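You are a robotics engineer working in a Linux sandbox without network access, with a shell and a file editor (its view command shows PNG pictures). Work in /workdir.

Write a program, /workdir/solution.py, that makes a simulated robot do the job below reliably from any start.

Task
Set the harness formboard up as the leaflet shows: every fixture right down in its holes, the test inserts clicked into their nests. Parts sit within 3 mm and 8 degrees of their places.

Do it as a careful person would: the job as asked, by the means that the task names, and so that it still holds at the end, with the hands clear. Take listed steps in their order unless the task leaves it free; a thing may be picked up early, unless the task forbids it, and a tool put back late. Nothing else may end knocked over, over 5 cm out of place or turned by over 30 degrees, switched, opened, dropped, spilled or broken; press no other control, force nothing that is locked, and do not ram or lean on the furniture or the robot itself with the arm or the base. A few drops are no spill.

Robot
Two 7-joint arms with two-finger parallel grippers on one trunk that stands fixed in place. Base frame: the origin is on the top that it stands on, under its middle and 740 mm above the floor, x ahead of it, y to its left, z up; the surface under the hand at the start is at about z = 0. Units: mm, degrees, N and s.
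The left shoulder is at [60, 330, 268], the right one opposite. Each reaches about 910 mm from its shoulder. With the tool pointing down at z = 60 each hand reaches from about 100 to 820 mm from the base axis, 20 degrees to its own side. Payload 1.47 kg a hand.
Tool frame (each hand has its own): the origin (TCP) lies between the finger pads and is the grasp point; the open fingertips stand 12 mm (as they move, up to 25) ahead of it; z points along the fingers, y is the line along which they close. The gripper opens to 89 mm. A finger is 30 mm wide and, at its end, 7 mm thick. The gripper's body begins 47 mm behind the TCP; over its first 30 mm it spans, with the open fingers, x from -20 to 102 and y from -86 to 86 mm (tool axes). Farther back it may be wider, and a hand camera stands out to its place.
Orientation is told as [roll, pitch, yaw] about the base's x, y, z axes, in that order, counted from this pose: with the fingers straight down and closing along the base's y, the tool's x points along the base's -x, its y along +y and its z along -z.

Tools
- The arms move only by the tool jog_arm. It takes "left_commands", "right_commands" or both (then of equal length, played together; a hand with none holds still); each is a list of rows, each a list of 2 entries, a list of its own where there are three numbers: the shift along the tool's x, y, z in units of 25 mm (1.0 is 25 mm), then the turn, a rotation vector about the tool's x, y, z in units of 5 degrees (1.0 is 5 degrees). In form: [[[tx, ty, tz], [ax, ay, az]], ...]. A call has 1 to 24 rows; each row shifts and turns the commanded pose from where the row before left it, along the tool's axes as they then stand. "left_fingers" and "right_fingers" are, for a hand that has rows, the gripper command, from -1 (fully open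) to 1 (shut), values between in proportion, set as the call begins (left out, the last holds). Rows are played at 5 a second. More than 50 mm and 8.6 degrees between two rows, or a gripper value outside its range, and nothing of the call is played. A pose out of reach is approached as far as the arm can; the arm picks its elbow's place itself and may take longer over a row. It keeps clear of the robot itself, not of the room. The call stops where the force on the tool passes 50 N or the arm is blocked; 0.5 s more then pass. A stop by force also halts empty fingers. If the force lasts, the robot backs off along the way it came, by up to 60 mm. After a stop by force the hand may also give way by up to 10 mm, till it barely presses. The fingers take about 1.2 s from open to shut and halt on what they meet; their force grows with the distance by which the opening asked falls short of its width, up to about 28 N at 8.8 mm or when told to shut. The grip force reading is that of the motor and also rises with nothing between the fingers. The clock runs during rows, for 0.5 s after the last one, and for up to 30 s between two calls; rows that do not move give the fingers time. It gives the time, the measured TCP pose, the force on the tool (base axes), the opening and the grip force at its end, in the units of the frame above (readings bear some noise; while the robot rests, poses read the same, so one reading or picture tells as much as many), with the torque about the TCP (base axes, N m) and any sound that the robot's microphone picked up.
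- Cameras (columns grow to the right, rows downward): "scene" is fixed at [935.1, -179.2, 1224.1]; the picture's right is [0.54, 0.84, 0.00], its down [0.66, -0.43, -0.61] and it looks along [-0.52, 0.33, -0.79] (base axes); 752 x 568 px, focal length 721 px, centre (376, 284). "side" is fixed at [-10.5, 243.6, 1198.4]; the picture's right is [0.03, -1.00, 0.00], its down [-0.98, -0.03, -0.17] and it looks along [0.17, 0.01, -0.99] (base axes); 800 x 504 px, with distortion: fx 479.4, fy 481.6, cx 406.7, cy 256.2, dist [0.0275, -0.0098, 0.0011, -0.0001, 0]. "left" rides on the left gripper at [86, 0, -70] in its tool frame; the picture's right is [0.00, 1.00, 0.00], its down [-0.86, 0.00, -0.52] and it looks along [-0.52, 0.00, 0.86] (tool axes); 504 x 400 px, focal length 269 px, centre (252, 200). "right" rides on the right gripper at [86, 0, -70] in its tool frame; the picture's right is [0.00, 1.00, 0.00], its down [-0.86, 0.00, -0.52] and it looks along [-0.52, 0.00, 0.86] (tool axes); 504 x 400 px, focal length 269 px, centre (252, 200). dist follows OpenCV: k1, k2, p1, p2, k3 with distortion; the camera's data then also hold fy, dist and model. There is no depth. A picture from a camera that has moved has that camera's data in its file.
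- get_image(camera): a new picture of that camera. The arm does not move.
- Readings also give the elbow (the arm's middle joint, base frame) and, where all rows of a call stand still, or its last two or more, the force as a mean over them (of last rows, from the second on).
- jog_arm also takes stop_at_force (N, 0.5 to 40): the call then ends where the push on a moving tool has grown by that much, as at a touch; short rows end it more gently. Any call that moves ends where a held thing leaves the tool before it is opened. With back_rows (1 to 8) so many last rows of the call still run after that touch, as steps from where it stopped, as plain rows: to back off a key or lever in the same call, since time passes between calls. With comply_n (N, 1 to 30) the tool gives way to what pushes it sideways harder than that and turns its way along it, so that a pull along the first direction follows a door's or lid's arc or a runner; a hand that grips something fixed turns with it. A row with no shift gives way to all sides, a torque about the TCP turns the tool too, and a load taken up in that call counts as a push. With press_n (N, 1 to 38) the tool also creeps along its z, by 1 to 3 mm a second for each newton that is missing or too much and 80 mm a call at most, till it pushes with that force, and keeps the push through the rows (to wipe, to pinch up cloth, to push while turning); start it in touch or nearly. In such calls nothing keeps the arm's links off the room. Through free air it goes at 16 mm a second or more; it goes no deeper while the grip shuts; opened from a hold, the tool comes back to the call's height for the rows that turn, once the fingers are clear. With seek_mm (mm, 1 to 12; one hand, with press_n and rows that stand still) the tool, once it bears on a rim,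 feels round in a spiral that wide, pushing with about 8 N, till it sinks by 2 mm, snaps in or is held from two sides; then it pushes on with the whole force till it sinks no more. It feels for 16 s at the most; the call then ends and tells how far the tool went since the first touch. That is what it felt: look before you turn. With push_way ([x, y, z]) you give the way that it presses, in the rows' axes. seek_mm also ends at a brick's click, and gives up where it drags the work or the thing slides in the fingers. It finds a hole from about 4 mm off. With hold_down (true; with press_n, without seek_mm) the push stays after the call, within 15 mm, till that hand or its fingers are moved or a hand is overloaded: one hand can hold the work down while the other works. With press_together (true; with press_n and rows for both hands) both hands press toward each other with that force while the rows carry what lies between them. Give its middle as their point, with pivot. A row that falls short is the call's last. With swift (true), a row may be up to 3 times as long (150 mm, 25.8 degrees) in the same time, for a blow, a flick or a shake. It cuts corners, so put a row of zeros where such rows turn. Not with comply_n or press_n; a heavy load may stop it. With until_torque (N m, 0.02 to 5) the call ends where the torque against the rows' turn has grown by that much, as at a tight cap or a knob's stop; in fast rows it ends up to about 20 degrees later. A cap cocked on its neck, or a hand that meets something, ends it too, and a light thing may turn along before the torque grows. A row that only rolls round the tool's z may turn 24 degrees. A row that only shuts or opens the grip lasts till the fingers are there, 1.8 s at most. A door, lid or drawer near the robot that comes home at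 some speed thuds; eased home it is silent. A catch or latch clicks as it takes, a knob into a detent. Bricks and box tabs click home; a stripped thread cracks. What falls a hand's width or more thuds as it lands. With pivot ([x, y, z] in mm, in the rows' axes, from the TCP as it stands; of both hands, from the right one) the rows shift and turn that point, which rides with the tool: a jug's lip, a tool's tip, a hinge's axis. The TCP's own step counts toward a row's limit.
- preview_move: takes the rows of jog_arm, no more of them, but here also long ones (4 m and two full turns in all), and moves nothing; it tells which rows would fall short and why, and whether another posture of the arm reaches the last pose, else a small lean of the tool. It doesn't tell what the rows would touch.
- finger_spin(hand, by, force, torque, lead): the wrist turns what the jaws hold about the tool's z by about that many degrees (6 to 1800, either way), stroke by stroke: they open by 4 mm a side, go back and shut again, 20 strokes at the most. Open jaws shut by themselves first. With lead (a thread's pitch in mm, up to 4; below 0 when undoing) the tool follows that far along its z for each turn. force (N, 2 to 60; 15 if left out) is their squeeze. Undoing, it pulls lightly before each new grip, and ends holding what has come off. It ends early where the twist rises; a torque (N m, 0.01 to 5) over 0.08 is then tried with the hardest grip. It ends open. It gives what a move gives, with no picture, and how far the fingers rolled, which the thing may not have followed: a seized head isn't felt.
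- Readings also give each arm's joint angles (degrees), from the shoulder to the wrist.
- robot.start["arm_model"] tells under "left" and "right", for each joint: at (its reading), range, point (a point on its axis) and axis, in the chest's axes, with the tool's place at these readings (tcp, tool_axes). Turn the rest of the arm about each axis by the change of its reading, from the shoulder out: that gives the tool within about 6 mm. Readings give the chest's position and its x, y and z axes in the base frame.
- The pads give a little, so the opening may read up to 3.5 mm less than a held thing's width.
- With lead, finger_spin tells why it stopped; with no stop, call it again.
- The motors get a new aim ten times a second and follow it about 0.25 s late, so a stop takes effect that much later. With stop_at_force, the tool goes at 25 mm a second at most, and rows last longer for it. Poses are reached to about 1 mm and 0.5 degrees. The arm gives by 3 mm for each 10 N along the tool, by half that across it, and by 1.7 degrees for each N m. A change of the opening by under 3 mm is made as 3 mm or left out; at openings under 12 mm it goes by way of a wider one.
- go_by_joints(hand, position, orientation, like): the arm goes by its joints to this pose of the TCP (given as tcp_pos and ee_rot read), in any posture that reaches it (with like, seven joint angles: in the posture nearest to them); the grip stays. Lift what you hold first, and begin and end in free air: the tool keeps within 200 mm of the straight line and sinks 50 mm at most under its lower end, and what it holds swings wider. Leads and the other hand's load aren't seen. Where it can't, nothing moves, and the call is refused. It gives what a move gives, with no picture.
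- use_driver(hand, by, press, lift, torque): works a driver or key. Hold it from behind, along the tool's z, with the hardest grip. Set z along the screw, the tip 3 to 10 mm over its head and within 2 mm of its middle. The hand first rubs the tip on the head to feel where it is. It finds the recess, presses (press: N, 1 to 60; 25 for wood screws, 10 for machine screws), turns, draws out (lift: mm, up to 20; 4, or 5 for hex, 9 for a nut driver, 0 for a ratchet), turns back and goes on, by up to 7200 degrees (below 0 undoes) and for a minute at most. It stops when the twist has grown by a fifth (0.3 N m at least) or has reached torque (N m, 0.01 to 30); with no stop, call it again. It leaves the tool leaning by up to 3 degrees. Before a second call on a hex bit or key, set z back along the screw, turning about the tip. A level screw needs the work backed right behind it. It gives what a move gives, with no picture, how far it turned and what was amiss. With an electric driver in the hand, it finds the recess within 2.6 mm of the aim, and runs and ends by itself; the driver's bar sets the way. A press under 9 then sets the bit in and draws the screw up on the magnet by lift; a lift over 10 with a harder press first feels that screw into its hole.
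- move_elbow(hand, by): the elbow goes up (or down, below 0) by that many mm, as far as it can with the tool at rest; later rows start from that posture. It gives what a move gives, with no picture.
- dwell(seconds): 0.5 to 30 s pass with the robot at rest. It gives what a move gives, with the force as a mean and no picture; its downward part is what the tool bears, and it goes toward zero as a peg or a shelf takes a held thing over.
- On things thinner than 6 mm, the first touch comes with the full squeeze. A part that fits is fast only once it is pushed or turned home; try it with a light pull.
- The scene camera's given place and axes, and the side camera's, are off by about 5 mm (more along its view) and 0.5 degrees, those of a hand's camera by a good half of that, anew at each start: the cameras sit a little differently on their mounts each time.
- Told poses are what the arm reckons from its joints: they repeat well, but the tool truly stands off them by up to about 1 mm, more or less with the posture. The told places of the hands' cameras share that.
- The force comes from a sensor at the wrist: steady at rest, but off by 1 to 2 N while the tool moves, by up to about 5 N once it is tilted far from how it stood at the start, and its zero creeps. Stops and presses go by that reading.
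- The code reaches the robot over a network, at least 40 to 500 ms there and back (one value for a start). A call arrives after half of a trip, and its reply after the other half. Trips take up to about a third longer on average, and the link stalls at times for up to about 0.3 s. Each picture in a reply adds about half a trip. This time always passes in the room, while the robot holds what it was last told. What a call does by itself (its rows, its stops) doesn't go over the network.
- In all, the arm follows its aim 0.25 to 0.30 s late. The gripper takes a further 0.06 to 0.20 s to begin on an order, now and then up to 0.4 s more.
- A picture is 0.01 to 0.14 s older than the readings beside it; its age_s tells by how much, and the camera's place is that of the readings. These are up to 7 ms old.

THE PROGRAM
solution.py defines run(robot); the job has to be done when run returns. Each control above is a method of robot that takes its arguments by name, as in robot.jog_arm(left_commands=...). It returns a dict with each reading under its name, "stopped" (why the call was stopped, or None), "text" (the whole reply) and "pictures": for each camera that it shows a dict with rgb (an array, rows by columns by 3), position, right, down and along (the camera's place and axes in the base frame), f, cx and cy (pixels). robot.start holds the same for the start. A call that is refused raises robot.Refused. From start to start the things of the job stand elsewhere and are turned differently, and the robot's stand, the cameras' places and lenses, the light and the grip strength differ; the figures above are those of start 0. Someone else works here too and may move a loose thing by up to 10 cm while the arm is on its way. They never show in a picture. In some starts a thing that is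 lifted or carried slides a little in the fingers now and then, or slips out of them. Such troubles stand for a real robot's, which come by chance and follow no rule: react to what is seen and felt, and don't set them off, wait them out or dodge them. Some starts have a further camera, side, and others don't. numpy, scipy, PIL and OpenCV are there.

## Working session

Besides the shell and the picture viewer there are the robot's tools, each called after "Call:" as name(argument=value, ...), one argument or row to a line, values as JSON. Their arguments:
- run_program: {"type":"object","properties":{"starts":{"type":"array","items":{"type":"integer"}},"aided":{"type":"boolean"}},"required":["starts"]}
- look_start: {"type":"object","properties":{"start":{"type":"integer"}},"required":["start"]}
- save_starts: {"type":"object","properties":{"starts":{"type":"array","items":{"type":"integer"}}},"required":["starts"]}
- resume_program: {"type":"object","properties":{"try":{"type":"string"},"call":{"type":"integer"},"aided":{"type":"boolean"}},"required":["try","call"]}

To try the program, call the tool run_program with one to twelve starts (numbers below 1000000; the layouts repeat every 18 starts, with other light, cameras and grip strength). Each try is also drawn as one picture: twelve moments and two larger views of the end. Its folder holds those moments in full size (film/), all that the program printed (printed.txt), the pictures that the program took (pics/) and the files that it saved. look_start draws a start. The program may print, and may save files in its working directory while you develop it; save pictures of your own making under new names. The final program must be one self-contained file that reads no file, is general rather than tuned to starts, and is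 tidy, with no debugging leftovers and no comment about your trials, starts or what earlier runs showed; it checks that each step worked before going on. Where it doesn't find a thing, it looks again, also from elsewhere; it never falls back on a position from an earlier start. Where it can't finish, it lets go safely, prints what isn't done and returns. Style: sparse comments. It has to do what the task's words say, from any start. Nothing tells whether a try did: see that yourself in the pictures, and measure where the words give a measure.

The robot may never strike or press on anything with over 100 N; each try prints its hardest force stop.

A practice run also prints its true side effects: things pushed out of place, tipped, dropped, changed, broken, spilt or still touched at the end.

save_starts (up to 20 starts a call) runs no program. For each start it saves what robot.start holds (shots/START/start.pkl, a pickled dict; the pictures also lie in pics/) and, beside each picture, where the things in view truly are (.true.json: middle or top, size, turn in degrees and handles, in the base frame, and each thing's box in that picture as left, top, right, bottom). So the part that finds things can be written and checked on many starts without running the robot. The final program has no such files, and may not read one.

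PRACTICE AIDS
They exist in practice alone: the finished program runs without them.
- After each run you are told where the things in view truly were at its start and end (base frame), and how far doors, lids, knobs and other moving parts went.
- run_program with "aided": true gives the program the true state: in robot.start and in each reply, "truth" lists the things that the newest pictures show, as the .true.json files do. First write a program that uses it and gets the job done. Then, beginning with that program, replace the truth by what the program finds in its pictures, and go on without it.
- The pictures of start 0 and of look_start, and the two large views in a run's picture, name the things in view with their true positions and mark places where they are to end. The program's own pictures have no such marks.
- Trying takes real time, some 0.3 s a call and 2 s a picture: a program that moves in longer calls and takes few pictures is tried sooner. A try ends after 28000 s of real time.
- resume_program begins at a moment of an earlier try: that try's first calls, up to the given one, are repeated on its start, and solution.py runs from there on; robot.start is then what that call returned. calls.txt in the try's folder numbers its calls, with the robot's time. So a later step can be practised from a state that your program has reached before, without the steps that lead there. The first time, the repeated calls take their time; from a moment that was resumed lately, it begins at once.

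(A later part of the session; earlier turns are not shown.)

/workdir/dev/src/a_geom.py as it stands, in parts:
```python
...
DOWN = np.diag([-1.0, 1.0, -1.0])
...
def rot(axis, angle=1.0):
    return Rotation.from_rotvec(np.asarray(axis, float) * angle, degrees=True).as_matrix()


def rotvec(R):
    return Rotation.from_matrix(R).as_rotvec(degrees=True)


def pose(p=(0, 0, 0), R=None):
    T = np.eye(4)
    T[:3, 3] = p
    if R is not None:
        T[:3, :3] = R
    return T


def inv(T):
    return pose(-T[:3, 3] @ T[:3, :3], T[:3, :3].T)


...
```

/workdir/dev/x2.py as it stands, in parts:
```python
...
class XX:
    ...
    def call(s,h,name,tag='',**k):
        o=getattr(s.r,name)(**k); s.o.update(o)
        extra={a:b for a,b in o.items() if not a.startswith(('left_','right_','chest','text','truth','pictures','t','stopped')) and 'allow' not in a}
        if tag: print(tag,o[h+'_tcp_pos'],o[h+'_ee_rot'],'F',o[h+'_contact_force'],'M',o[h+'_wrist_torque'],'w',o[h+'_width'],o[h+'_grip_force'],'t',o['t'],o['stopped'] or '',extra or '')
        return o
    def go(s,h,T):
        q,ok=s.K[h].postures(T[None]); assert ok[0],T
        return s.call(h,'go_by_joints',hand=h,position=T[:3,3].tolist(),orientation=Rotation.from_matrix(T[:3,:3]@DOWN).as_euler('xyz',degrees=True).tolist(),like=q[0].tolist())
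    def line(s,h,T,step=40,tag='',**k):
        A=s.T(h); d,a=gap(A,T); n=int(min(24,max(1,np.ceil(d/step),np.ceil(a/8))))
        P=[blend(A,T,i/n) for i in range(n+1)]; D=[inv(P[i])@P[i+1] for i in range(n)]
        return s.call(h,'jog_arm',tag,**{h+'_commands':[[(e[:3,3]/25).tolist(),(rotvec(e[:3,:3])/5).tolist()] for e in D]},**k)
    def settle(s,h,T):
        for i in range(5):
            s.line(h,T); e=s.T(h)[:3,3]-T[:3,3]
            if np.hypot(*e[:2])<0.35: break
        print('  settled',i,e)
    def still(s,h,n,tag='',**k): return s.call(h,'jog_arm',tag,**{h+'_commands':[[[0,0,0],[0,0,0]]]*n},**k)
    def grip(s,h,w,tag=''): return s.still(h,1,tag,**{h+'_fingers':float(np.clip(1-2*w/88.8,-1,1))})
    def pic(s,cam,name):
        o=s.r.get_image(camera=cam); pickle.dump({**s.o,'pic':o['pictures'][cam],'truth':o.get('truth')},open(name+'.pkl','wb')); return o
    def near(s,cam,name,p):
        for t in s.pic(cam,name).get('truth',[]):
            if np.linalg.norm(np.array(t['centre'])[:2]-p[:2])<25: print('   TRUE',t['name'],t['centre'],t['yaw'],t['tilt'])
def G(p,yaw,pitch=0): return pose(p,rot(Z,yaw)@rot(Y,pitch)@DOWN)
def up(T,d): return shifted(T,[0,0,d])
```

View /workdir/dev/v/a.png

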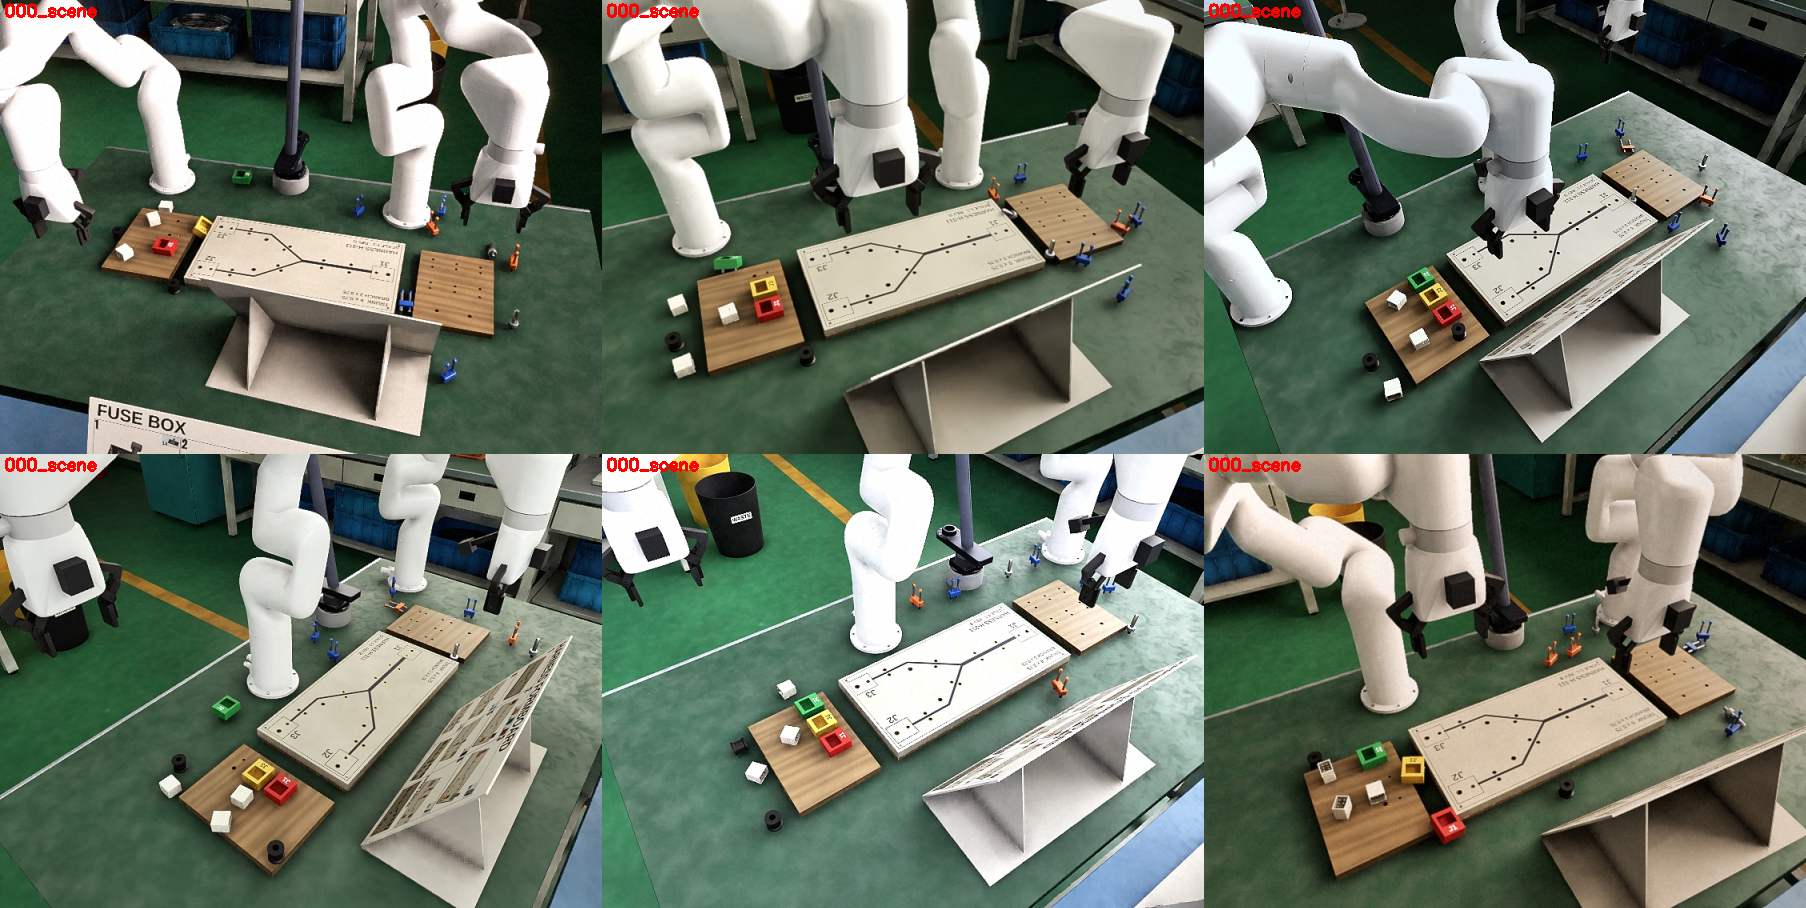

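```bash
cd /workdir; python3 - <<'E'
import json,glob,pickle
for s in range(18):
    th={}
    for f in glob.glob(f'shots/{s}/pics/*.true.json'):
        for t in json.load(open(f))['things']:
            th[(t['name'],tuple(t['centre']))]=t
    st=pickle.load(open(f'shots/{s}/start.pkl','rb'))
    ab=lambda n:''.join(w[0] for w in n.split())
    print(s,len(th),list(st['pictures']),' '.join(f"{ab(t['name'])}({t['centre'][0]:.0f},{t['centre'][1]:.0f},{t['centre'][2]:.0f}|{t['yaw']:.0f},{t['tilt']})" for k,t in sorted(th.items())))
E
```

```text
0 16 ['scene', 'right', 'left', 'side'] brf(112,655,32|-179,0) brf(231,788,32|-168,0) brf(345,742,32|178,0) brf(522,528,32|164,0) cp(132,768,29|127,0) cp(367,510,29|129,0) cs(252,-152,29|-58,0) cs(431,-59,13|53,0) gcn(132,-127,15|86,35) orf(17,569,32|115,0) orf(513,686,32|14,0) rcn(300,-75,20|-90,0) ti(143,-229,11|-178,90) ti(213,-249,11|-123,90) ti(345,-227,11|78,90) ycn(245,-75,20|-90,0)
1 16 ['scene', 'right', 'left', 'side'] brf(49,418,32|-94,0) brf(95,207,32|63,0) brf(379,361,8|-179,90) brf(569,463,32|-136,0) cp(163,547,9|88,98) cp(400,591,29|88,0) cs(317,-367,13|-105,0) cs(459,-159,13|97,0) gcn(24,-133,16|-84,0) orf(124,399,32|123,0) orf(207,594,32|85,0) rcn(350,-225,20|-90,0) ti(188,-294,11|98,90) ti(258,-296,27|38,90) ti(391,-311,27|62,90) ycn(255,-166,15|-179,35)
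2 16 ['scene', 'right', 'left', 'side'] brf(151,459,32|174,0) brf(397,620,32|82,0) brf(459,424,32|-45,0) brf(569,438,32|26,0) cp(268,356,21|-67,50) cp(418,368,29|-76,0) cs(350,-402,13|-95,0) cs(472,-183,13|87,0) gcn(187,-284,15|-107,35) orf(190,359,32|83,0) orf(406,566,32|-65,0) rcn(350,-225,20|-90,0) ti(258,-392,11|9,90) ti(333,-300,27|-83,90) ti(408,-390,11|-84,90) ycn(295,-225,20|-90,0)
3 16 ['scene', 'right', 'left', 'side'] brf(108,760,32|78,0) brf(126,580,32|161,0) brf(472,564,32|-179,0) brf(569,622,32|-132,0) cp(343,556,29|-31,0) cp(368,823,29|33,0) cs(345,-200,13|-68,0) cs(403,-29,29|97,0) gcn(240,-25,20|-90,0) orf(163,734,8|145,90) orf(462,713,32|-71,0) rcn(350,-25,20|-90,0) ti(255,-93,27|113,90) ti(367,-102,27|-95,90) ti(420,-191,11|162,90) ycn(295,-25,20|-90,0)
4 16 ['scene', 'right', 'left', 'side'] brf(32,-127,32|-159,0) brf(66,224,32|-141,0) brf(121,-166,32|-100,0) brf(305,253,32|-77,0) cp(366,17,29|-100,0) cp(514,169,29|172,0) cs(97,-646,13|56,0) cs(378,-675,29|88,0) gcn(57,-480,16|91,0) orf(113,165,8|179,90) orf(452,198,32|-174,0) rcn(300,-575,20|-90,0) ti(126,-692,11|-5,90) ti(258,-632,27|-81,90) ti(266,-691,27|-71,90) ycn(245,-575,20|-90,0)
5 16 ['scene', 'right', 'left', 'side'] brf(49,-77,32|-9,0) brf(56,213,32|78,0) brf(264,282,32|-27,0) cp(60,108,29|-168,0) cp(403,195,29|166,0) cs(193,-732,13|-1,90) cs(376,-743,13|-111,0) gcn(190,-575,20|-90,0) l(580,-292,133|-91,0) orf(22,-180,32|94,0) orf(442,-101,32|72,0) rcn(300,-575,20|-90,0) ti(107,-589,11|93,90) ti(236,-640,27|-138,90) ti(267,-727,11|-144,90) ycn(245,-575,20|-90,0)
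6 16 ['scene', 'right', 'left', 'side'] brf(65,156,32|173,0) brf(258,435,32|-34,0) brf(273,394,8|90,90) brf(524,241,32|-169,0) cp(101,214,29|16,0) cp(496,283,9|87,98) cs(187,-522,13|-33,0) cs(478,-137,13|-62,0) gcn(240,-425,20|-90,0) orf(147,113,32|17,0) orf(150,44,32|-151,0) rcn(447,-362,17|-175,11) ti(240,-510,31|-90,0) ti(326,-445,27|-94,90) ti(332,-506,31|-120,0) ycn(309,-369,19|-24,6)
7 16 ['scene', 'right', 'left', 'side'] brf(76,-11,32|179,0) brf(100,-120,32|96,0) brf(275,466,32|60,0) brf(532,247,32|-19,0) cp(46,218,29|-70,0) cp(106,413,29|-12,0) cs(149,-548,13|107,0) cs(291,-446,29|27,0) gcn(190,-375,20|-90,0) orf(27,141,32|-119,0) orf(432,296,8|-38,90) rcn(300,-375,20|-90,0) ti(198,-445,27|47,90) ti(263,-531,11|50,90) ti(397,-530,11|-127,90) ycn(245,-375,20|-90,0)
8 16 ['scene', 'right', 'left', 'side'] brf(148,565,32|41,0) brf(162,396,32|-107,0) brf(325,717,32|27,0) brf(364,452,32|-79,0) cp(126,681,29|-151,0) cp(235,465,29|-22,0) cs(156,-220,13|-61,0) cs(478,-60,13|-3,0) gcn(240,-125,20|-90,0) orf(502,664,32|-126,0) orf(513,365,32|94,0) rcn(350,-125,20|-90,0) ti(183,-291,11|-3,90) ti(266,-293,11|-140,90) ti(356,-281,11|123,90) ycn(295,-125,20|-90,0)
9 16 ['scene', 'right', 'left', 'side'] brf(74,140,32|65,0) brf(127,-110,32|143,0) brf(129,76,32|14,0) brf(453,149,32|-160,0) cp(452,90,29|32,0) cp(616,74,29|116,0) cs(157,-468,13|98,0) cs(188,-599,13|-111,0) gcn(240,-525,20|-90,0) orf(344,330,32|-148,0) orf(508,163,32|-100,0) rcn(462,-582,15|65,35) ti(239,-690,11|138,90) ti(280,-602,27|32,90) ti(363,-688,14|-30,90) ycn(295,-525,20|-90,0)
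10 16 ['scene', 'right', 'left', 'side'] brf(3,145,32|75,0) brf(267,4,21|95,52) brf(379,266,32|-157,0) brf(450,10,32|-14,0) cp(5,-95,29|-34,0) cp(343,6,21|-78,50) cs(266,-645,29|92,0) cs(394,-512,13|-116,0) gcn(190,-575,20|-90,0) orf(181,10,32|-2,0) orf(434,160,8|-29,90) rcn(300,-575,20|-90,0) ti(194,-730,11|-59,90) ti(278,-728,11|151,90) ti(425,-699,14|-14,90) ycn(245,-575,20|-90,0)
11 16 ['scene', 'right', 'left', 'side'] brf(110,132,32|-48,0) brf(218,589,32|-72,0) brf(301,525,32|-105,0) brf(400,571,32|77,0) cp(456,569,29|140,0) cp(475,177,29|10,0) cs(156,-84,13|151,0) cs(332,-415,13|0,0) gcn(240,-275,20|-90,0) orf(178,454,8|66,90) orf(189,193,32|101,0) rcn(401,-217,15|-177,35) ti(296,-333,27|-55,90) ti(387,-325,27|-75,90) ti(391,-457,11|73,90) ycn(321,-217,15|-1,35)
12 16 ['scene', 'right', 'left', 'side'] brf(165,626,32|2,0) brf(453,277,32|-20,0) brf(484,413,32|-18,0) brf(492,578,8|-24,90) cp(227,611,29|-38,0) cp(403,406,21|28,50) cs(180,-94,13|65,0) cs(403,-163,29|-5,0) gcn(240,-175,20|-90,0) orf(178,517,8|-75,90) orf(241,404,21|90,53) rcn(350,-175,20|-90,0) ti(325,-239,27|62,90) ti(342,-300,27|-91,90) ti(395,-344,11|1,90) ycn(295,-175,20|-90,0)
13 16 ['scene', 'right', 'left', 'side'] brf(77,155,8|5,90) brf(381,66,32|-113,0) brf(389,303,8|-86,90) brf(508,11,32|-166,0) cp(154,161,9|103,98) cp(245,264,29|120,0) cs(163,-442,13|66,0) cs(455,-627,13|-165,0) gcn(176,-561,16|-49,0) orf(91,53,32|-150,0) orf(351,316,32|55,0) rcn(350,-525,20|-90,0) ti(153,-641,11|-27,90) ti(264,-674,11|99,90) ti(368,-704,11|44,90) ycn(295,-525,20|-90,0)
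14 16 ['scene', 'right', 'left', 'side'] brf(307,68,32|-104,0) brf(479,-8,32|-19,0) brf(493,215,8|37,90) brf(533,150,32|-121,0) cp(80,149,29|-14,0) cp(421,268,29|56,0) cs(190,-387,13|15,0) cs(455,-300,13|-128,0) gcn(240,-525,20|-90,0) orf(100,-33,32|-59,0) orf(259,314,32|-20,0) rcn(466,-527,15|-44,35) ti(234,-626,27|145,90) ti(309,-605,31|-117,0) ti(351,-682,14|-63,90) ycn(295,-525,20|-90,0)
15 16 ['scene', 'right', 'left', 'side'] brf(115,775,32|-12,0) brf(179,558,32|-1,0) brf(464,823,32|105,0) brf(477,775,32|130,0) cp(514,509,29|-51,0) cp(563,516,29|147,0) cs(219,-193,13|68,0) cs(422,-52,29|149,0) gcn(240,-25,20|-90,0) orf(119,637,32|149,0) orf(351,559,32|-56,0) rcn(411,32,15|178,35) ti(324,-91,27|156,90) ti(347,-30,27|92,90) ti(439,-145,27|-32,90) ycn(295,-25,20|-90,0)
16 16 ['scene', 'right', 'left', 'side'] brf(104,436,32|162,0) brf(156,195,32|3,0) brf(450,469,32|-5,0) brf(474,325,8|150,90) cp(361,625,29|-135,0) cp(511,438,29|158,0) cs(349,-160,13|103,0) cs(502,-310,13|-64,0) gcn(240,-225,20|-90,0) orf(269,611,32|-25,0) orf(287,356,32|72,0) rcn(350,-225,20|-90,0) ti(258,-399,11|-65,90) ti(308,-305,27|98,90) ti(385,-310,27|-48,90) ycn(295,-225,20|-90,0)
17 16 ['scene', 'right', 'left', 'side'] brf(80,435,32|-127,0) brf(148,155,32|103,0) brf(340,361,32|-40,0) brf(349,570,32|-151,0) cp(498,409,29|63,0) cp(562,472,29|-87,0) cs(214,-407,13|83,0) cs(463,-310,13|-88,90) gcn(148,-167,16|17,0) orf(427,567,32|-116,0) orf(527,321,32|-176,0) rcn(350,-225,20|-90,0) ti(251,-260,27|-67,90) ti(303,-292,31|-91,0) ti(364,-285,27|-82,90) ycn(288,-164,16|-180,20)
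```

```bash
cd /workdir; cat dev/x1.py; cut -c1-200 runs/007_start0/printed.txt | head -70; python3 -c "
import pickle
d=pickle.load(open('shots/0/start.pkl','rb'));print(d.keys());print({k:v for k,v in d['pictures']['left'].items() if k!='rgb'}); print(d['arm_model']['left']['range'])"
```

```text
def run(robot):
    x=XX(robot); h='right'
    x.go('left',G([300,600,250],180))
    def pick(T,w):
        x.go(h,up(T,110)); x.grip(h,w); x.line(h,up(T,30)); x.settle(h,up(T,4)); x.line(h,T,stop_at_force=10); x.grip(h,0,'grip'); x.line(h,up(T,20),3,'lift'); x.line(h,up(T,100))
    def probe(T,depth,offs,force=8):
        for off in offs:
            A=shifted(T,[off[0],off[1],0]); A[:3,:3]=rot(Z,off[2])@A[:3,:3]
            x.settle(h,up(A,depth+4)); x.line(h,up(A,-2),1.5,f'probe{off} want z {T[2,3]}',stop_at_force=force)
            x.line(h,up(x.T(h),depth+6),4)
    # yellow nest
    pick(G([245,-75,48],180),66)
    T=G([199.0,47.3,60],179.7); x.go(h,up(T,70)); x.line(h,up(T,18)); x.pic(h,'nestHover')
    probe(T,12,[(0,0,0),(1,0,0),(-1,0,0),(0,1,0),(0,-1,0),(1.8,0,0),(-1.8,0,0),(0,0,4),(0,0,-4)])
    x.settle(h,shifted(T,[2.5,1,13])); x.still(h,2,'seek',press_n=15,seek_mm=5)
    x.grip(h,60,'open'); x.line(h,up(T,60)); x.near(h,'nestIn',T[:3,3])
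    # insert
    c=np.array([345,-227,11.]); Tp=pose(c,np.c_[Z,np.cross(rot(Z,-102)@X,Z),rot(Z,-102)@X])
    g=pose([0,0,0],rot(Y,45)@rot(Z,180)@DOWN); g[:3,3]=np.array([2,0,8])-g[:3,2]*20
    pick(Tp@g,44); x.pic(h,'insHeld')
    Tg=pose([199.0,42.3,50],rot(Z,89.7))@g; print(Tg)
    x.go(h,up(Tg,100)); x.line(h,up(Tg,22)); x.pic(h,'insHover'); x.settle(h,up(Tg,18))
    x.line(h,up(Tg,-5),1.5,'ins',stop_at_force=8); x.near(h,'insIn',Tg[:3,3])
    x.still(h,2,'seek',press_n=8,seek_mm=4,push_way=(-x.T(h)[2,:3]).tolist()); x.near(h,'insIn2',Tg[:3,3])
    x.grip(h,40,'open'); x.line(h,up(Tg,80))
    T=G([199.0,42.3,25+74],180); x.go(h,up(T,50)); x.near(h,'insIn3',T[:3,3]); x.grip(h,0); x.line(h,up(T,6))
    x.line(h,up(T,-20),1.5,'touch',stop_at_force=4)
    for f in (5,10,20,30,38): x.still(h,5,f'press{f}',press_n=f)
    x.line(h,up(T,40)); x.grip(h,89); x.near(h,'insIn4',T[:3,3])
    x.go(h,G([300,-300,250],180))
    h='left'
    pick(G([367,510,66],180),30)
    T=G([329.0,157.4,66+16],180); x.go(h,up(T,70)); x.line(h,up(T,18)); x.pic(h,'postHover')
    probe(T,12,[(0,0,0),(1,0,0),(-1,0,0),(0,1,0),(0,-1,0),(2,0,0),(-2,0,0)])
    x.settle(h,shifted(T,[2.5,1,13])); x.still(h,2,'seek',press_n=15,seek_mm=5)
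    x.grip(h,30,'open'); x.line(h,up(T,60)); x.near(h,'postIn',T[:3,3])
    pick(G([513,686,40],14+90),40)
    T=G([276,375,56],90,-15); T=G([276,375,56],-90); x.go(h,up(T,70)); x.line(h,up(T,18)); x.pic(h,'forkHover')
    probe(T,12,[(0,0,0),(1,0,0),(-1,0,0),(0,1,0),(0,-1,0)])
    x.settle(h,shifted(T,[2.5,1,13])); x.still(h,2,'seek',press_n=15,seek_mm=5)
    x.grip(h,30,'open'); x.line(h,up(T,60)); x.near(h,'forkIn',T[:3,3])
  settled 4 [ 0.2  0.4 -0.7]
grip [244.5, -75.4, 48.6] [0.1, 0.1, -179.9] F [0.0, 0.4, 0.1] M [-0.07, 0.01, 0.0] w 48.1 26.7 t 20.4  
lift [245.4, -74.4, 68.0] [0.1, 0.1, -179.9] F [0.0, 0.1, -0.7] M [-0.02, 0.0, -0.01] w 48.1 27.4 t 22.8  
  settled 4 [0.8 0.3 0.1]
probe(0, 0, 0) want z 60.0 [199.4, 47.2, 60.4] [0.1, 0.2, 179.6] F [3.0, -2.2, 3.9] M [-0.17, -0.03, 0.05] w 48.1 27.3 t 37.9  
  settled 4 [0.5 0.1 0.4]
probe(1, 0, 0) want z 60.0 [199.9, 47.3, 60.4] [0.1, 0.1, 179.6] F [-0.3, 0.2, 0.1] M [-0.1, -0.06, 0.01] w 48.1 27.0 t 49.0 stopped in row 13 (right hand): the force on the tool changed by as much as
  settled 4 [0.2 0.2 0. ]
probe(-1, 0, 0) want z 60.0 [199.4, 47.4, 70.9] [0.0, 0.0, 179.6] F [0.4, -0.4, 0.3] M [-0.04, -0.04, 0.01] w 48.1 27.4 t 58.6 stopped in row 7 (right hand): the force on the tool changed by as much a
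  settled 4 [0.6 0.4 0.3]
probe(0, 1, 0) want z 60.0 [199.1, 49.6, 72.5] [0.0, 0.0, -179.9] F [0.0, 0.1, 0.1] M [-0.03, 0.0, 0.01] w 48.1 27.7 t 68.0 stopped in row 7 (right hand): the force on the tool changed by as much as w
  settled 1 [0.  0.1 0.1]
probe(0, -1, 0) want z 60.0 [199.4, 46.6, 60.4] [0.0, 0.1, -179.9] F [0.3, -0.8, 6.2] M [-0.1, -0.16, 0.0] w 48.1 27.7 t 75.5  
  settled 0 [ 0.2  0.  -0.2]
probe(1.8, 0, 0) want z 60.0 [200.4, 47.5, 71.3] [-0.2, 0.1, 179.6] F [-0.7, -0.7, -0.2] M [0.0, -0.03, 0.0] w 48.1 27.7 t 80.7 stopped in row 7 (right hand): the force on the tool changed by as much 
  settled 4 [-0.6  0.3  0.6]
probe(-1.8, 0, 0) want z 60.0 [196.6, 47.4, 72.3] [0.1, -0.1, 179.6] F [0.0, -0.4, 0.1] M [0.03, -0.04, 0.0] w 48.1 27.3 t 90.1 stopped in row 7 (right hand): the force on the tool changed by as much 
  settled 4 [ 0.3 -0.4  0.2]
probe(0, 0, 4) want z 60.0 [199.7, 47.3, 71.3] [0.0, -0.2, -176.5] F [-0.2, -0.5, 0.4] M [-0.04, -0.08, -0.04] w 48.1 27.1 t 99.8 stopped in row 8 (right hand): the force on the tool changed by as muc
  settled 3 [-0.1 -0.3  0.2]
probe(0, 0, -4) want z 60.0 [199.6, 47.2, 71.5] [0.0, 0.4, 175.5] F [-0.7, -0.4, 0.6] M [-0.03, -0.1, 0.03] w 48.1 27.2 t 108.3 stopped in row 8 (right hand): the force on the tool changed by as much 
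  settled 4 [ 0.2 -0.9 -0.7]
seek [199.3, 46.7, 60.1] [-0.1, -0.1, 179.7] F [-0.4, -0.6, 1.0] M [-0.03, -0.08, -0.01] w 48.1 27.5 t 120.7 stopped in row 2 (right hand): it sank and bears again, or is held from two sides; the comm
open [199.4, 47.0, 60.0] [-0.1, -0.1, 179.7] F [-0.1, 0.2, -0.2] M [-0.03, -0.02, 0.0] w 60.0 0.0 t 122.2  
   TRUE yellow connector nest [200.0, 47.0, 32.0] -90.0 0
  settled 4 [ 0.5 -0.3  0.2]
grip [340.0, -249.5, 28.5] [0.0, 45.2, -102.3] F [-1.2, -0.8, 4.3] M [0.14, -0.03, -0.03] w 28.1 28.3 t 139.9  
lift [339.9, -248.3, 45.3] [-0.1, 45.1, -101.9] F [-1.0, -0.5, -0.8] M [0.1, -0.12, -0.09] w 28.1 27.9 t 142.2  
[[  0.    1.   -0.  199.1]
 [  0.7  -0.   -0.7  58.4]
 [ -0.7   0.   -0.7  72.1]
 [  0.    0.    0.    1. ]]
  settled 4 [ 0.2 -0.3 63.8]
ins [199.3, 58.1, 153.9] [0.1, -44.9, -90.5] F [0.0, 1.2, -0.6] M [-0.18, -0.01, -0.01] w 28.1 27.9 t 156.1  {'right hand out of reach, approached as far as the arm can': 'row 1 (row 1: the arm would 
   TRUE yellow connector nest [200.0, 47.0, 32.0] -90.0 0
   TRUE test insert [199.0, 41.0, 131.0] 90.0 0
seek [198.8, 58.8, 124.8] [0.1, -44.9, -90.5] F [-0.3, 1.5, -0.8] M [-0.22, -0.04, 0.02] w 28.1 28.6 t 160.6 stopped in row 2 (left hand): the arm was blocked (arm near the other arm); the commanded p
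   TRUE yellow connector nest [200.0, 47.0, 32.0] -90.0 0
   TRUE test insert [199.0, 41.0, 102.0] 90.0 0
open [198.9, 58.8, 124.9] [0.1, -44.9, -90.5] F [-0.2, 1.0, -0.5] M [-0.16, -0.03, 0.02] w 40.0 0.1 t 162.3  {'stops so far': 1}
Traceback (most recent call last):
  File "solution.py", line 210, in run
    T=G([199.0,42.3,25+74],180); x.go(h,up(T,50)); x.near(h,'insIn3',T[:3,3]); x.grip(h,0); x.line(h,up(T,6))
                                 ~~~~^^^^^^^^^^^^
  File "solution.py", line 166, in go
    return s.call(h,'go_by_joints',hand=h,position=T[:3,3].tolist(),orientation=Rotation.from_matrix(T[:3,:3]@DOWN).as_euler('xyz',degrees=True).tolist(),like=q[0].tolist())
           ~~~~~~^^^^^^^^^^^^^^^^^^^^^^^^^^^^^^^^^^^^^^^^^^^^^^^^^^^^^^^^^^^^^^^^^^^^^^^^^^^^^^^^^^^^^^^^^^^^^^^^^^^^^^^^^^^^^^^^^^^^^^^^^^^^^^^^^^^^^^^^^^^^^^^^^^^^^^^^^^^^
  File "solution.py", line 160, in call
    o=getattr(s.r,name)(**k); s.o.update(o)
Refused: it found no way there; nothing moved
dict_keys(['stopped', 'text', 't', 'left_tcp_pos', 'left_ee_rot', 'left_contact_force', 'left_wrist_torque', 'left_width', 'left_grip_force', 'left_joint angles', 'left_elbow', 'right_tcp_pos', 'right_ee_rot', 'right_contact_force', 'right_wrist_torque', 'right_width', 'right_grip_force', 'right_joint angles', 'right_elbow', 'chest position', 'chest axes', 'pictures', 'arm_model'])
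{'position': array([100.9, 710.3, 324.6]), 'right': array([-1.4e-03,  1.0e+00,  8.0e-04]), 'down': array([8.561e-01, 8.000e-04, 5.169e-01]), 'along': array([ 0.5169,  0.0014, -0.8561]), 'f': 269.1, 'cx': 252.0, 'cy': 200.0, 'age_s': 0.129}
[[-175.0, 175.0], [-116.0, 118.0], [-175.0, 175.0], [-3.0, 181.0], [-175.0, 175.0], [-95.0, 178.0], [-175.0, 175.0]]
```

```bash
cd /workdir; cat > dev/x1.py <<'E'
import traceback
def run(robot):
    x=XX(robot)
    def pick(h,T,w,far=110):
        x.go(h,up(T,far)); x.grip(h,w); x.line(h,up(T,30)); x.settle(h,up(T,4)); x.line(h,T,stop_at_force=10); x.grip(h,0,'grip'); x.line(h,up(T,20),3,'lift'); x.line(h,up(T,far-10))
    def mount(h,name):
        x.call(h,'dwell',seconds=1.0); o=x.pic(h,name); c=o['pictures'][h]
        M=inv(x.T(h))@pose(c['position'],Rotation.from_matrix(np.c_[c['right'],c['down'],c['along']]).as_matrix())
        print('   mount',h,np.round(M[:3,3],2).tolist(),np.round(rotvec(M[:3,:3]),2).tolist())
    def partial(h,T,name,w,depth=12,w2=0):
        x.go(h,up(T,70+depth)); x.line(h,up(T,depth+6)); mount(h,name+'Hover'); x.settle(h,up(T,depth+2))
        x.line(h,up(T,depth-6),1.5,name+' in, want %.1f'%(T[2,3]+depth-6),stop_at_force=6)
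        if x.T(h)[2,3]>T[2,3]+depth-4: x.still(h,2,'seek',press_n=8,seek_mm=5); x.line(h,up(x.T(h),T[2,3]+depth-6-x.T(h)[2,3]),tag='back')
        x.grip(h,w,'open'); x.near(h,name+'In',T[:3,3]); x.line(h,up(T,90)); mount(h,name+'Up')
    def press(h,p,yaw,w,name,forces=(5,15,30)):
        T=G([p[0],p[1],p[2]+23.5],yaw); x.go(h,up(T,60)); x.grip(h,w); x.line(h,up(T,20))
        x.line(h,up(T,-4),1.5,name+' touch',stop_at_force=3)
        for f in forces: o=x.still(h,5,f'press{f}',press_n=f)
        x.line(h,up(T,60)); x.grip(h,89); x.near(h,name+'Pressed',T[:3,3])
    def A():
        h='right'
        pick(h,G([245,-75,48],180),66)
        partial(h,G([199.5,47.0,60],179.7),'nest',60)
        press(h,[199.5,47,48],180,0,'nest')
    def B():
        h='right'
        c=np.array([345,-227,11.]); Tp=pose(c,np.c_[Z,np.cross(rot(Z,-102)@X,Z),rot(Z,-102)@X])
        g=pose([0,0,0],rot(Y,45)@rot(Z,180)@DOWN); g[:3,3]=np.array([2,0,8])-g[:3,2]*20
        pick(h,Tp@g,44); mount(h,'insHeld')
        Tg=pose([199.5,42.0,53],rot(Z,-90.3))@g
        partial(h,Tg,'ins',40,10)
        press(h,[199.5,42,68],90,0,'ins',(5,10,15,20,25,30,38))
    def C():
        x.go('right',G([300,-500,250],180)); h='left'
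        pick(h,G([367,510,60],180),30)
        partial(h,G([329.0,157.4,60+16],180),'post',30)
        press(h,[329,157.4,74],180,0,'post')
    def D():
        h='left'
        pick(h,G([513,686,38],14+90),40)
        partial(h,G([276,375,54],90),'orange',30)
        press(h,[276,375,79],180,0,'orange')
    def E():
        h='left'
        pick(h,G([345,742,38],178-180+180),50)
        partial(h,G([349.6,109.2,54],90),'blue',46)
        press(h,[349.6,109.2,79],180,0,'blue')
    def F():
        x.go('left',G([300,600,250],180)); h='right'
        pick(h,G([252,-152,48],180),46)
        partial(h,G([329.0,157.4,49.5+19],180),'sleeve',40,37)
        press(h,[329,157.4,62.5],180,14,'sleeve')
    x.go('left',G([300,600,250],180))
    for f in (A,B,C,D,E,F):
        try: f()
        except Exception as e: print(f.__name__,'FAILED',repr(e)[:200])
E
cat dev/src/a_geom.py dev/src/d_kin.py dev/x2.py dev/x1.py > solution.py
```

```text
(no output)
```

Call:
run_program(
  starts=[0],
  aided=true,
)

```text
start 0: the program ran to its end; ended at 364 s after 210 calls; force stops 6, the hardest at 180 N; side effects: none; picture: runs/008_start0/film.png
truly, at the start (base frame, mm): orange routing fork middle [17.0, 569.0, 32.0], turned 115.0 degrees; orange routing fork middle [513.0, 686.0, 32.0], turned 14.0 degrees; blue routing fork middle [345.0, 742.0, 32.0], turned 178.0 degrees; blue routing fork middle [522.0, 528.0, 32.0], turned 164.0 degrees; blue routing fork middle [112.0, 655.0, 32.0], turned -179.0 degrees; blue routing fork middle [231.0, 788.0, 32.0], turned -168.0 degrees; corner post middle [367.0, 510.0, 29.0], turned 129.0 degrees; corner sleeve middle [431.0, -59.0, 13.0], turned 53.0 degrees; corner post middle [132.0, 768.0, 29.0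], turned 127.0 degrees; corner sleeve middle [252.0, -152.0, 29.0], turned -58.0 degrees; red connector nest middle [300.0, -75.0, 20.0], turned -90.0 degrees; green connector nest middle [132.0, -127.0, 15.0], turned 86.0 degrees; yellow connector nest middle [245.0, -75.0, 20.0], turned -90.0 degrees; test insert middle [345.0, -227.0, 11.0], turned 78.0 degrees; test insert middle [143.0, -229.0, 11.0], turned -178.0 degrees; test insert middle [213.0, -249.0, 11.0], turned -123.0 degrees
truly, at the end (base frame, mm): orange routing fork middle [17.0, 569.0, 32.0], turned 115.0 degrees; orange routing fork middle [331.0, 379.0, 36.0], turned -166.0 degrees; blue routing fork middle [350.0, 110.0, 48.0], turned 90.0 degrees; blue routing fork middle [522.0, 528.0, 32.0], turned 164.0 degrees; blue routing fork middle [112.0, 655.0, 32.0], turned -179.0 degrees; blue routing fork middle [231.0, 788.0, 32.0], turned -168.0 degrees; corner post middle [330.0, 159.0, 45.0], turned 135.0 degrees; corner sleeve middle [431.0, -59.0, 13.0], turned 53.0 degrees; corner post middle [132.0, 768.0, 29.0], turned 127.0 degrees; corner sleeve middle [330.0, 159.0, 51.0], turned -61.0 degrees; red connector nest middle [300.0, -75.0, 20.0], turned -90.0 degrees; green connector nest middle [132.0, -127.0, 15.0], turned 86.0 degrees; yellow connector nest middle [200.0, 47.0, 32.0], turned -89.0 degrees; test insert middle [155.0, -4.0, 15.0], turned 78.0 degrees; test insert middle [143.0, -229.0, 11.0], turned -178.0 degrees; test insert middle [213.0, -249.0, 11.0], turned -123.0 degrees
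 in row 17 (left hand): the force on the tool changed by as much as was asked; the commanded pose now lies on the row's line, as far along as the tool got {'stops so far': '6, the hardest at 180 N'}
press5 [350.1, 109.4, 103.5] [0.3, 0.0, 179.8] F [-1.1, 1.1, 5.9] M [-0.01, -0.03, 0.0] w 0.0 22.4 t 300.8  {'stops so far': '6, the hardest at 180 N'}
press15 [350.1, 108.5, 103.5] [0.3, 0.1, 179.8] F [-4.9, 2.6, 14.9] M [-0.01, 0.06, 0.02] w 0.0 21.8 t 302.6  {'stops so far': '6, the hardest at 180 N'}
press30 [351.1, 106.6, 103.7] [0.5, 0.0, 179.6] F [-10.5, 3.8, 29.0] M [0.05, 0.33, 0.02] w 0.0 22.0 t 304.5  {'stops so far': '6, the hardest at 180 N'}
   TRUE blue routing fork [350.0, 110.0, 48.0] 90.0 0
  settled 4 [-0.2  0.9  0.4]
grip [252.3, -152.7, 47.6] [0.1, -0.1, 179.7] F [-0.2, -0.1, -0.3] M [0.0, -0.03, 0.0] w 26.9 27.5 t 325.6  {'stops so far': '6, the hardest at 180 N'}
lift [252.5, -152.2, 68.4] [0.1, 0.0, -179.8] F [-0.5, -0.2, -0.8] M [0.01, -0.07, 0.0] w 26.9 27.7 t 328.0  {'stops so far': '6, the hardest at 180 N'}
   mount right [85.9, 0.4, -70.6] [-24.43, -24.39, 87.55]
  settled 1 [ 0.3 -0.1 -0.2]
sleeve in, want 99.5 [329.3, 157.3, 100.2] [-0.3, 0.3, -179.9] F [0.0, 0.0, -0.2] M [0.0, 0.02, 0.0] w 26.9 27.6 t 340.9  {'stops so far': '6, the hardest at 180 N'}
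open [329.2, 157.2, 100.1] [-0.2, 0.3, -179.9] F [-0.4, 0.0, -0.2] M [-0.02, -0.06, 0.01] w 40.0 0.0 t 342.4  {'stops so far': '6, the hardest at 180 N'}
   TRUE corner post [329.0, 158.0, 45.0] 135.0 0
   TRUE corner sleeve [329.0, 158.0, 51.0] -61.0 0
   mount right [85.75, 0.43, -70.8] [-24.48, -24.38, 87.57]
sleeve touch [328.8, 157.5, 89.1] [-0.1, -0.4, 179.6] F [0.0, -0.1, 0.4] M [0.0, 0.02, 0.0] w 14.0 0.9 t 354.1 stopped in row 14 (right hand): the force on the tool changed by as much as was asked; the commanded pose now lies on the row's line, as far along as the tool got {'stops so far': '6, the hardest at 180 N'}
press5 [328.9, 157.8, 89.1] [-0.1, -0.3, 179.6] F [-0.7, -1.1, 5.9] M [-0.09, 0.04, -0.01] w 14.0 0.5 t 356.0  {'stops so far': '6, the hardest at 180 N'}
press15 [329.2, 158.6, 88.8] [-0.1, -0.2, 179.6] F [-2.4, -4.4, 14.2] M [-0.18, 0.03, -0.03] w 14.5 2.0 t 357.9  {'stops so far': '6, the hardest at 180 N'}
press30 [329.7, 159.9, 88.9] [-0.1, 0.1, 179.6] F [-5.5, -9.7, 29.1] M [-0.38, 0.22, -0.03] w 11.5 7.0 t 360.5  {'stops so far': '6, the hardest at 180 N'}
   TRUE corner post [330.0, 159.0, 45.0] 135.0 0
   TRUE corner sleeve [330.0, 159.0, 51.0] -61.0 0
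```

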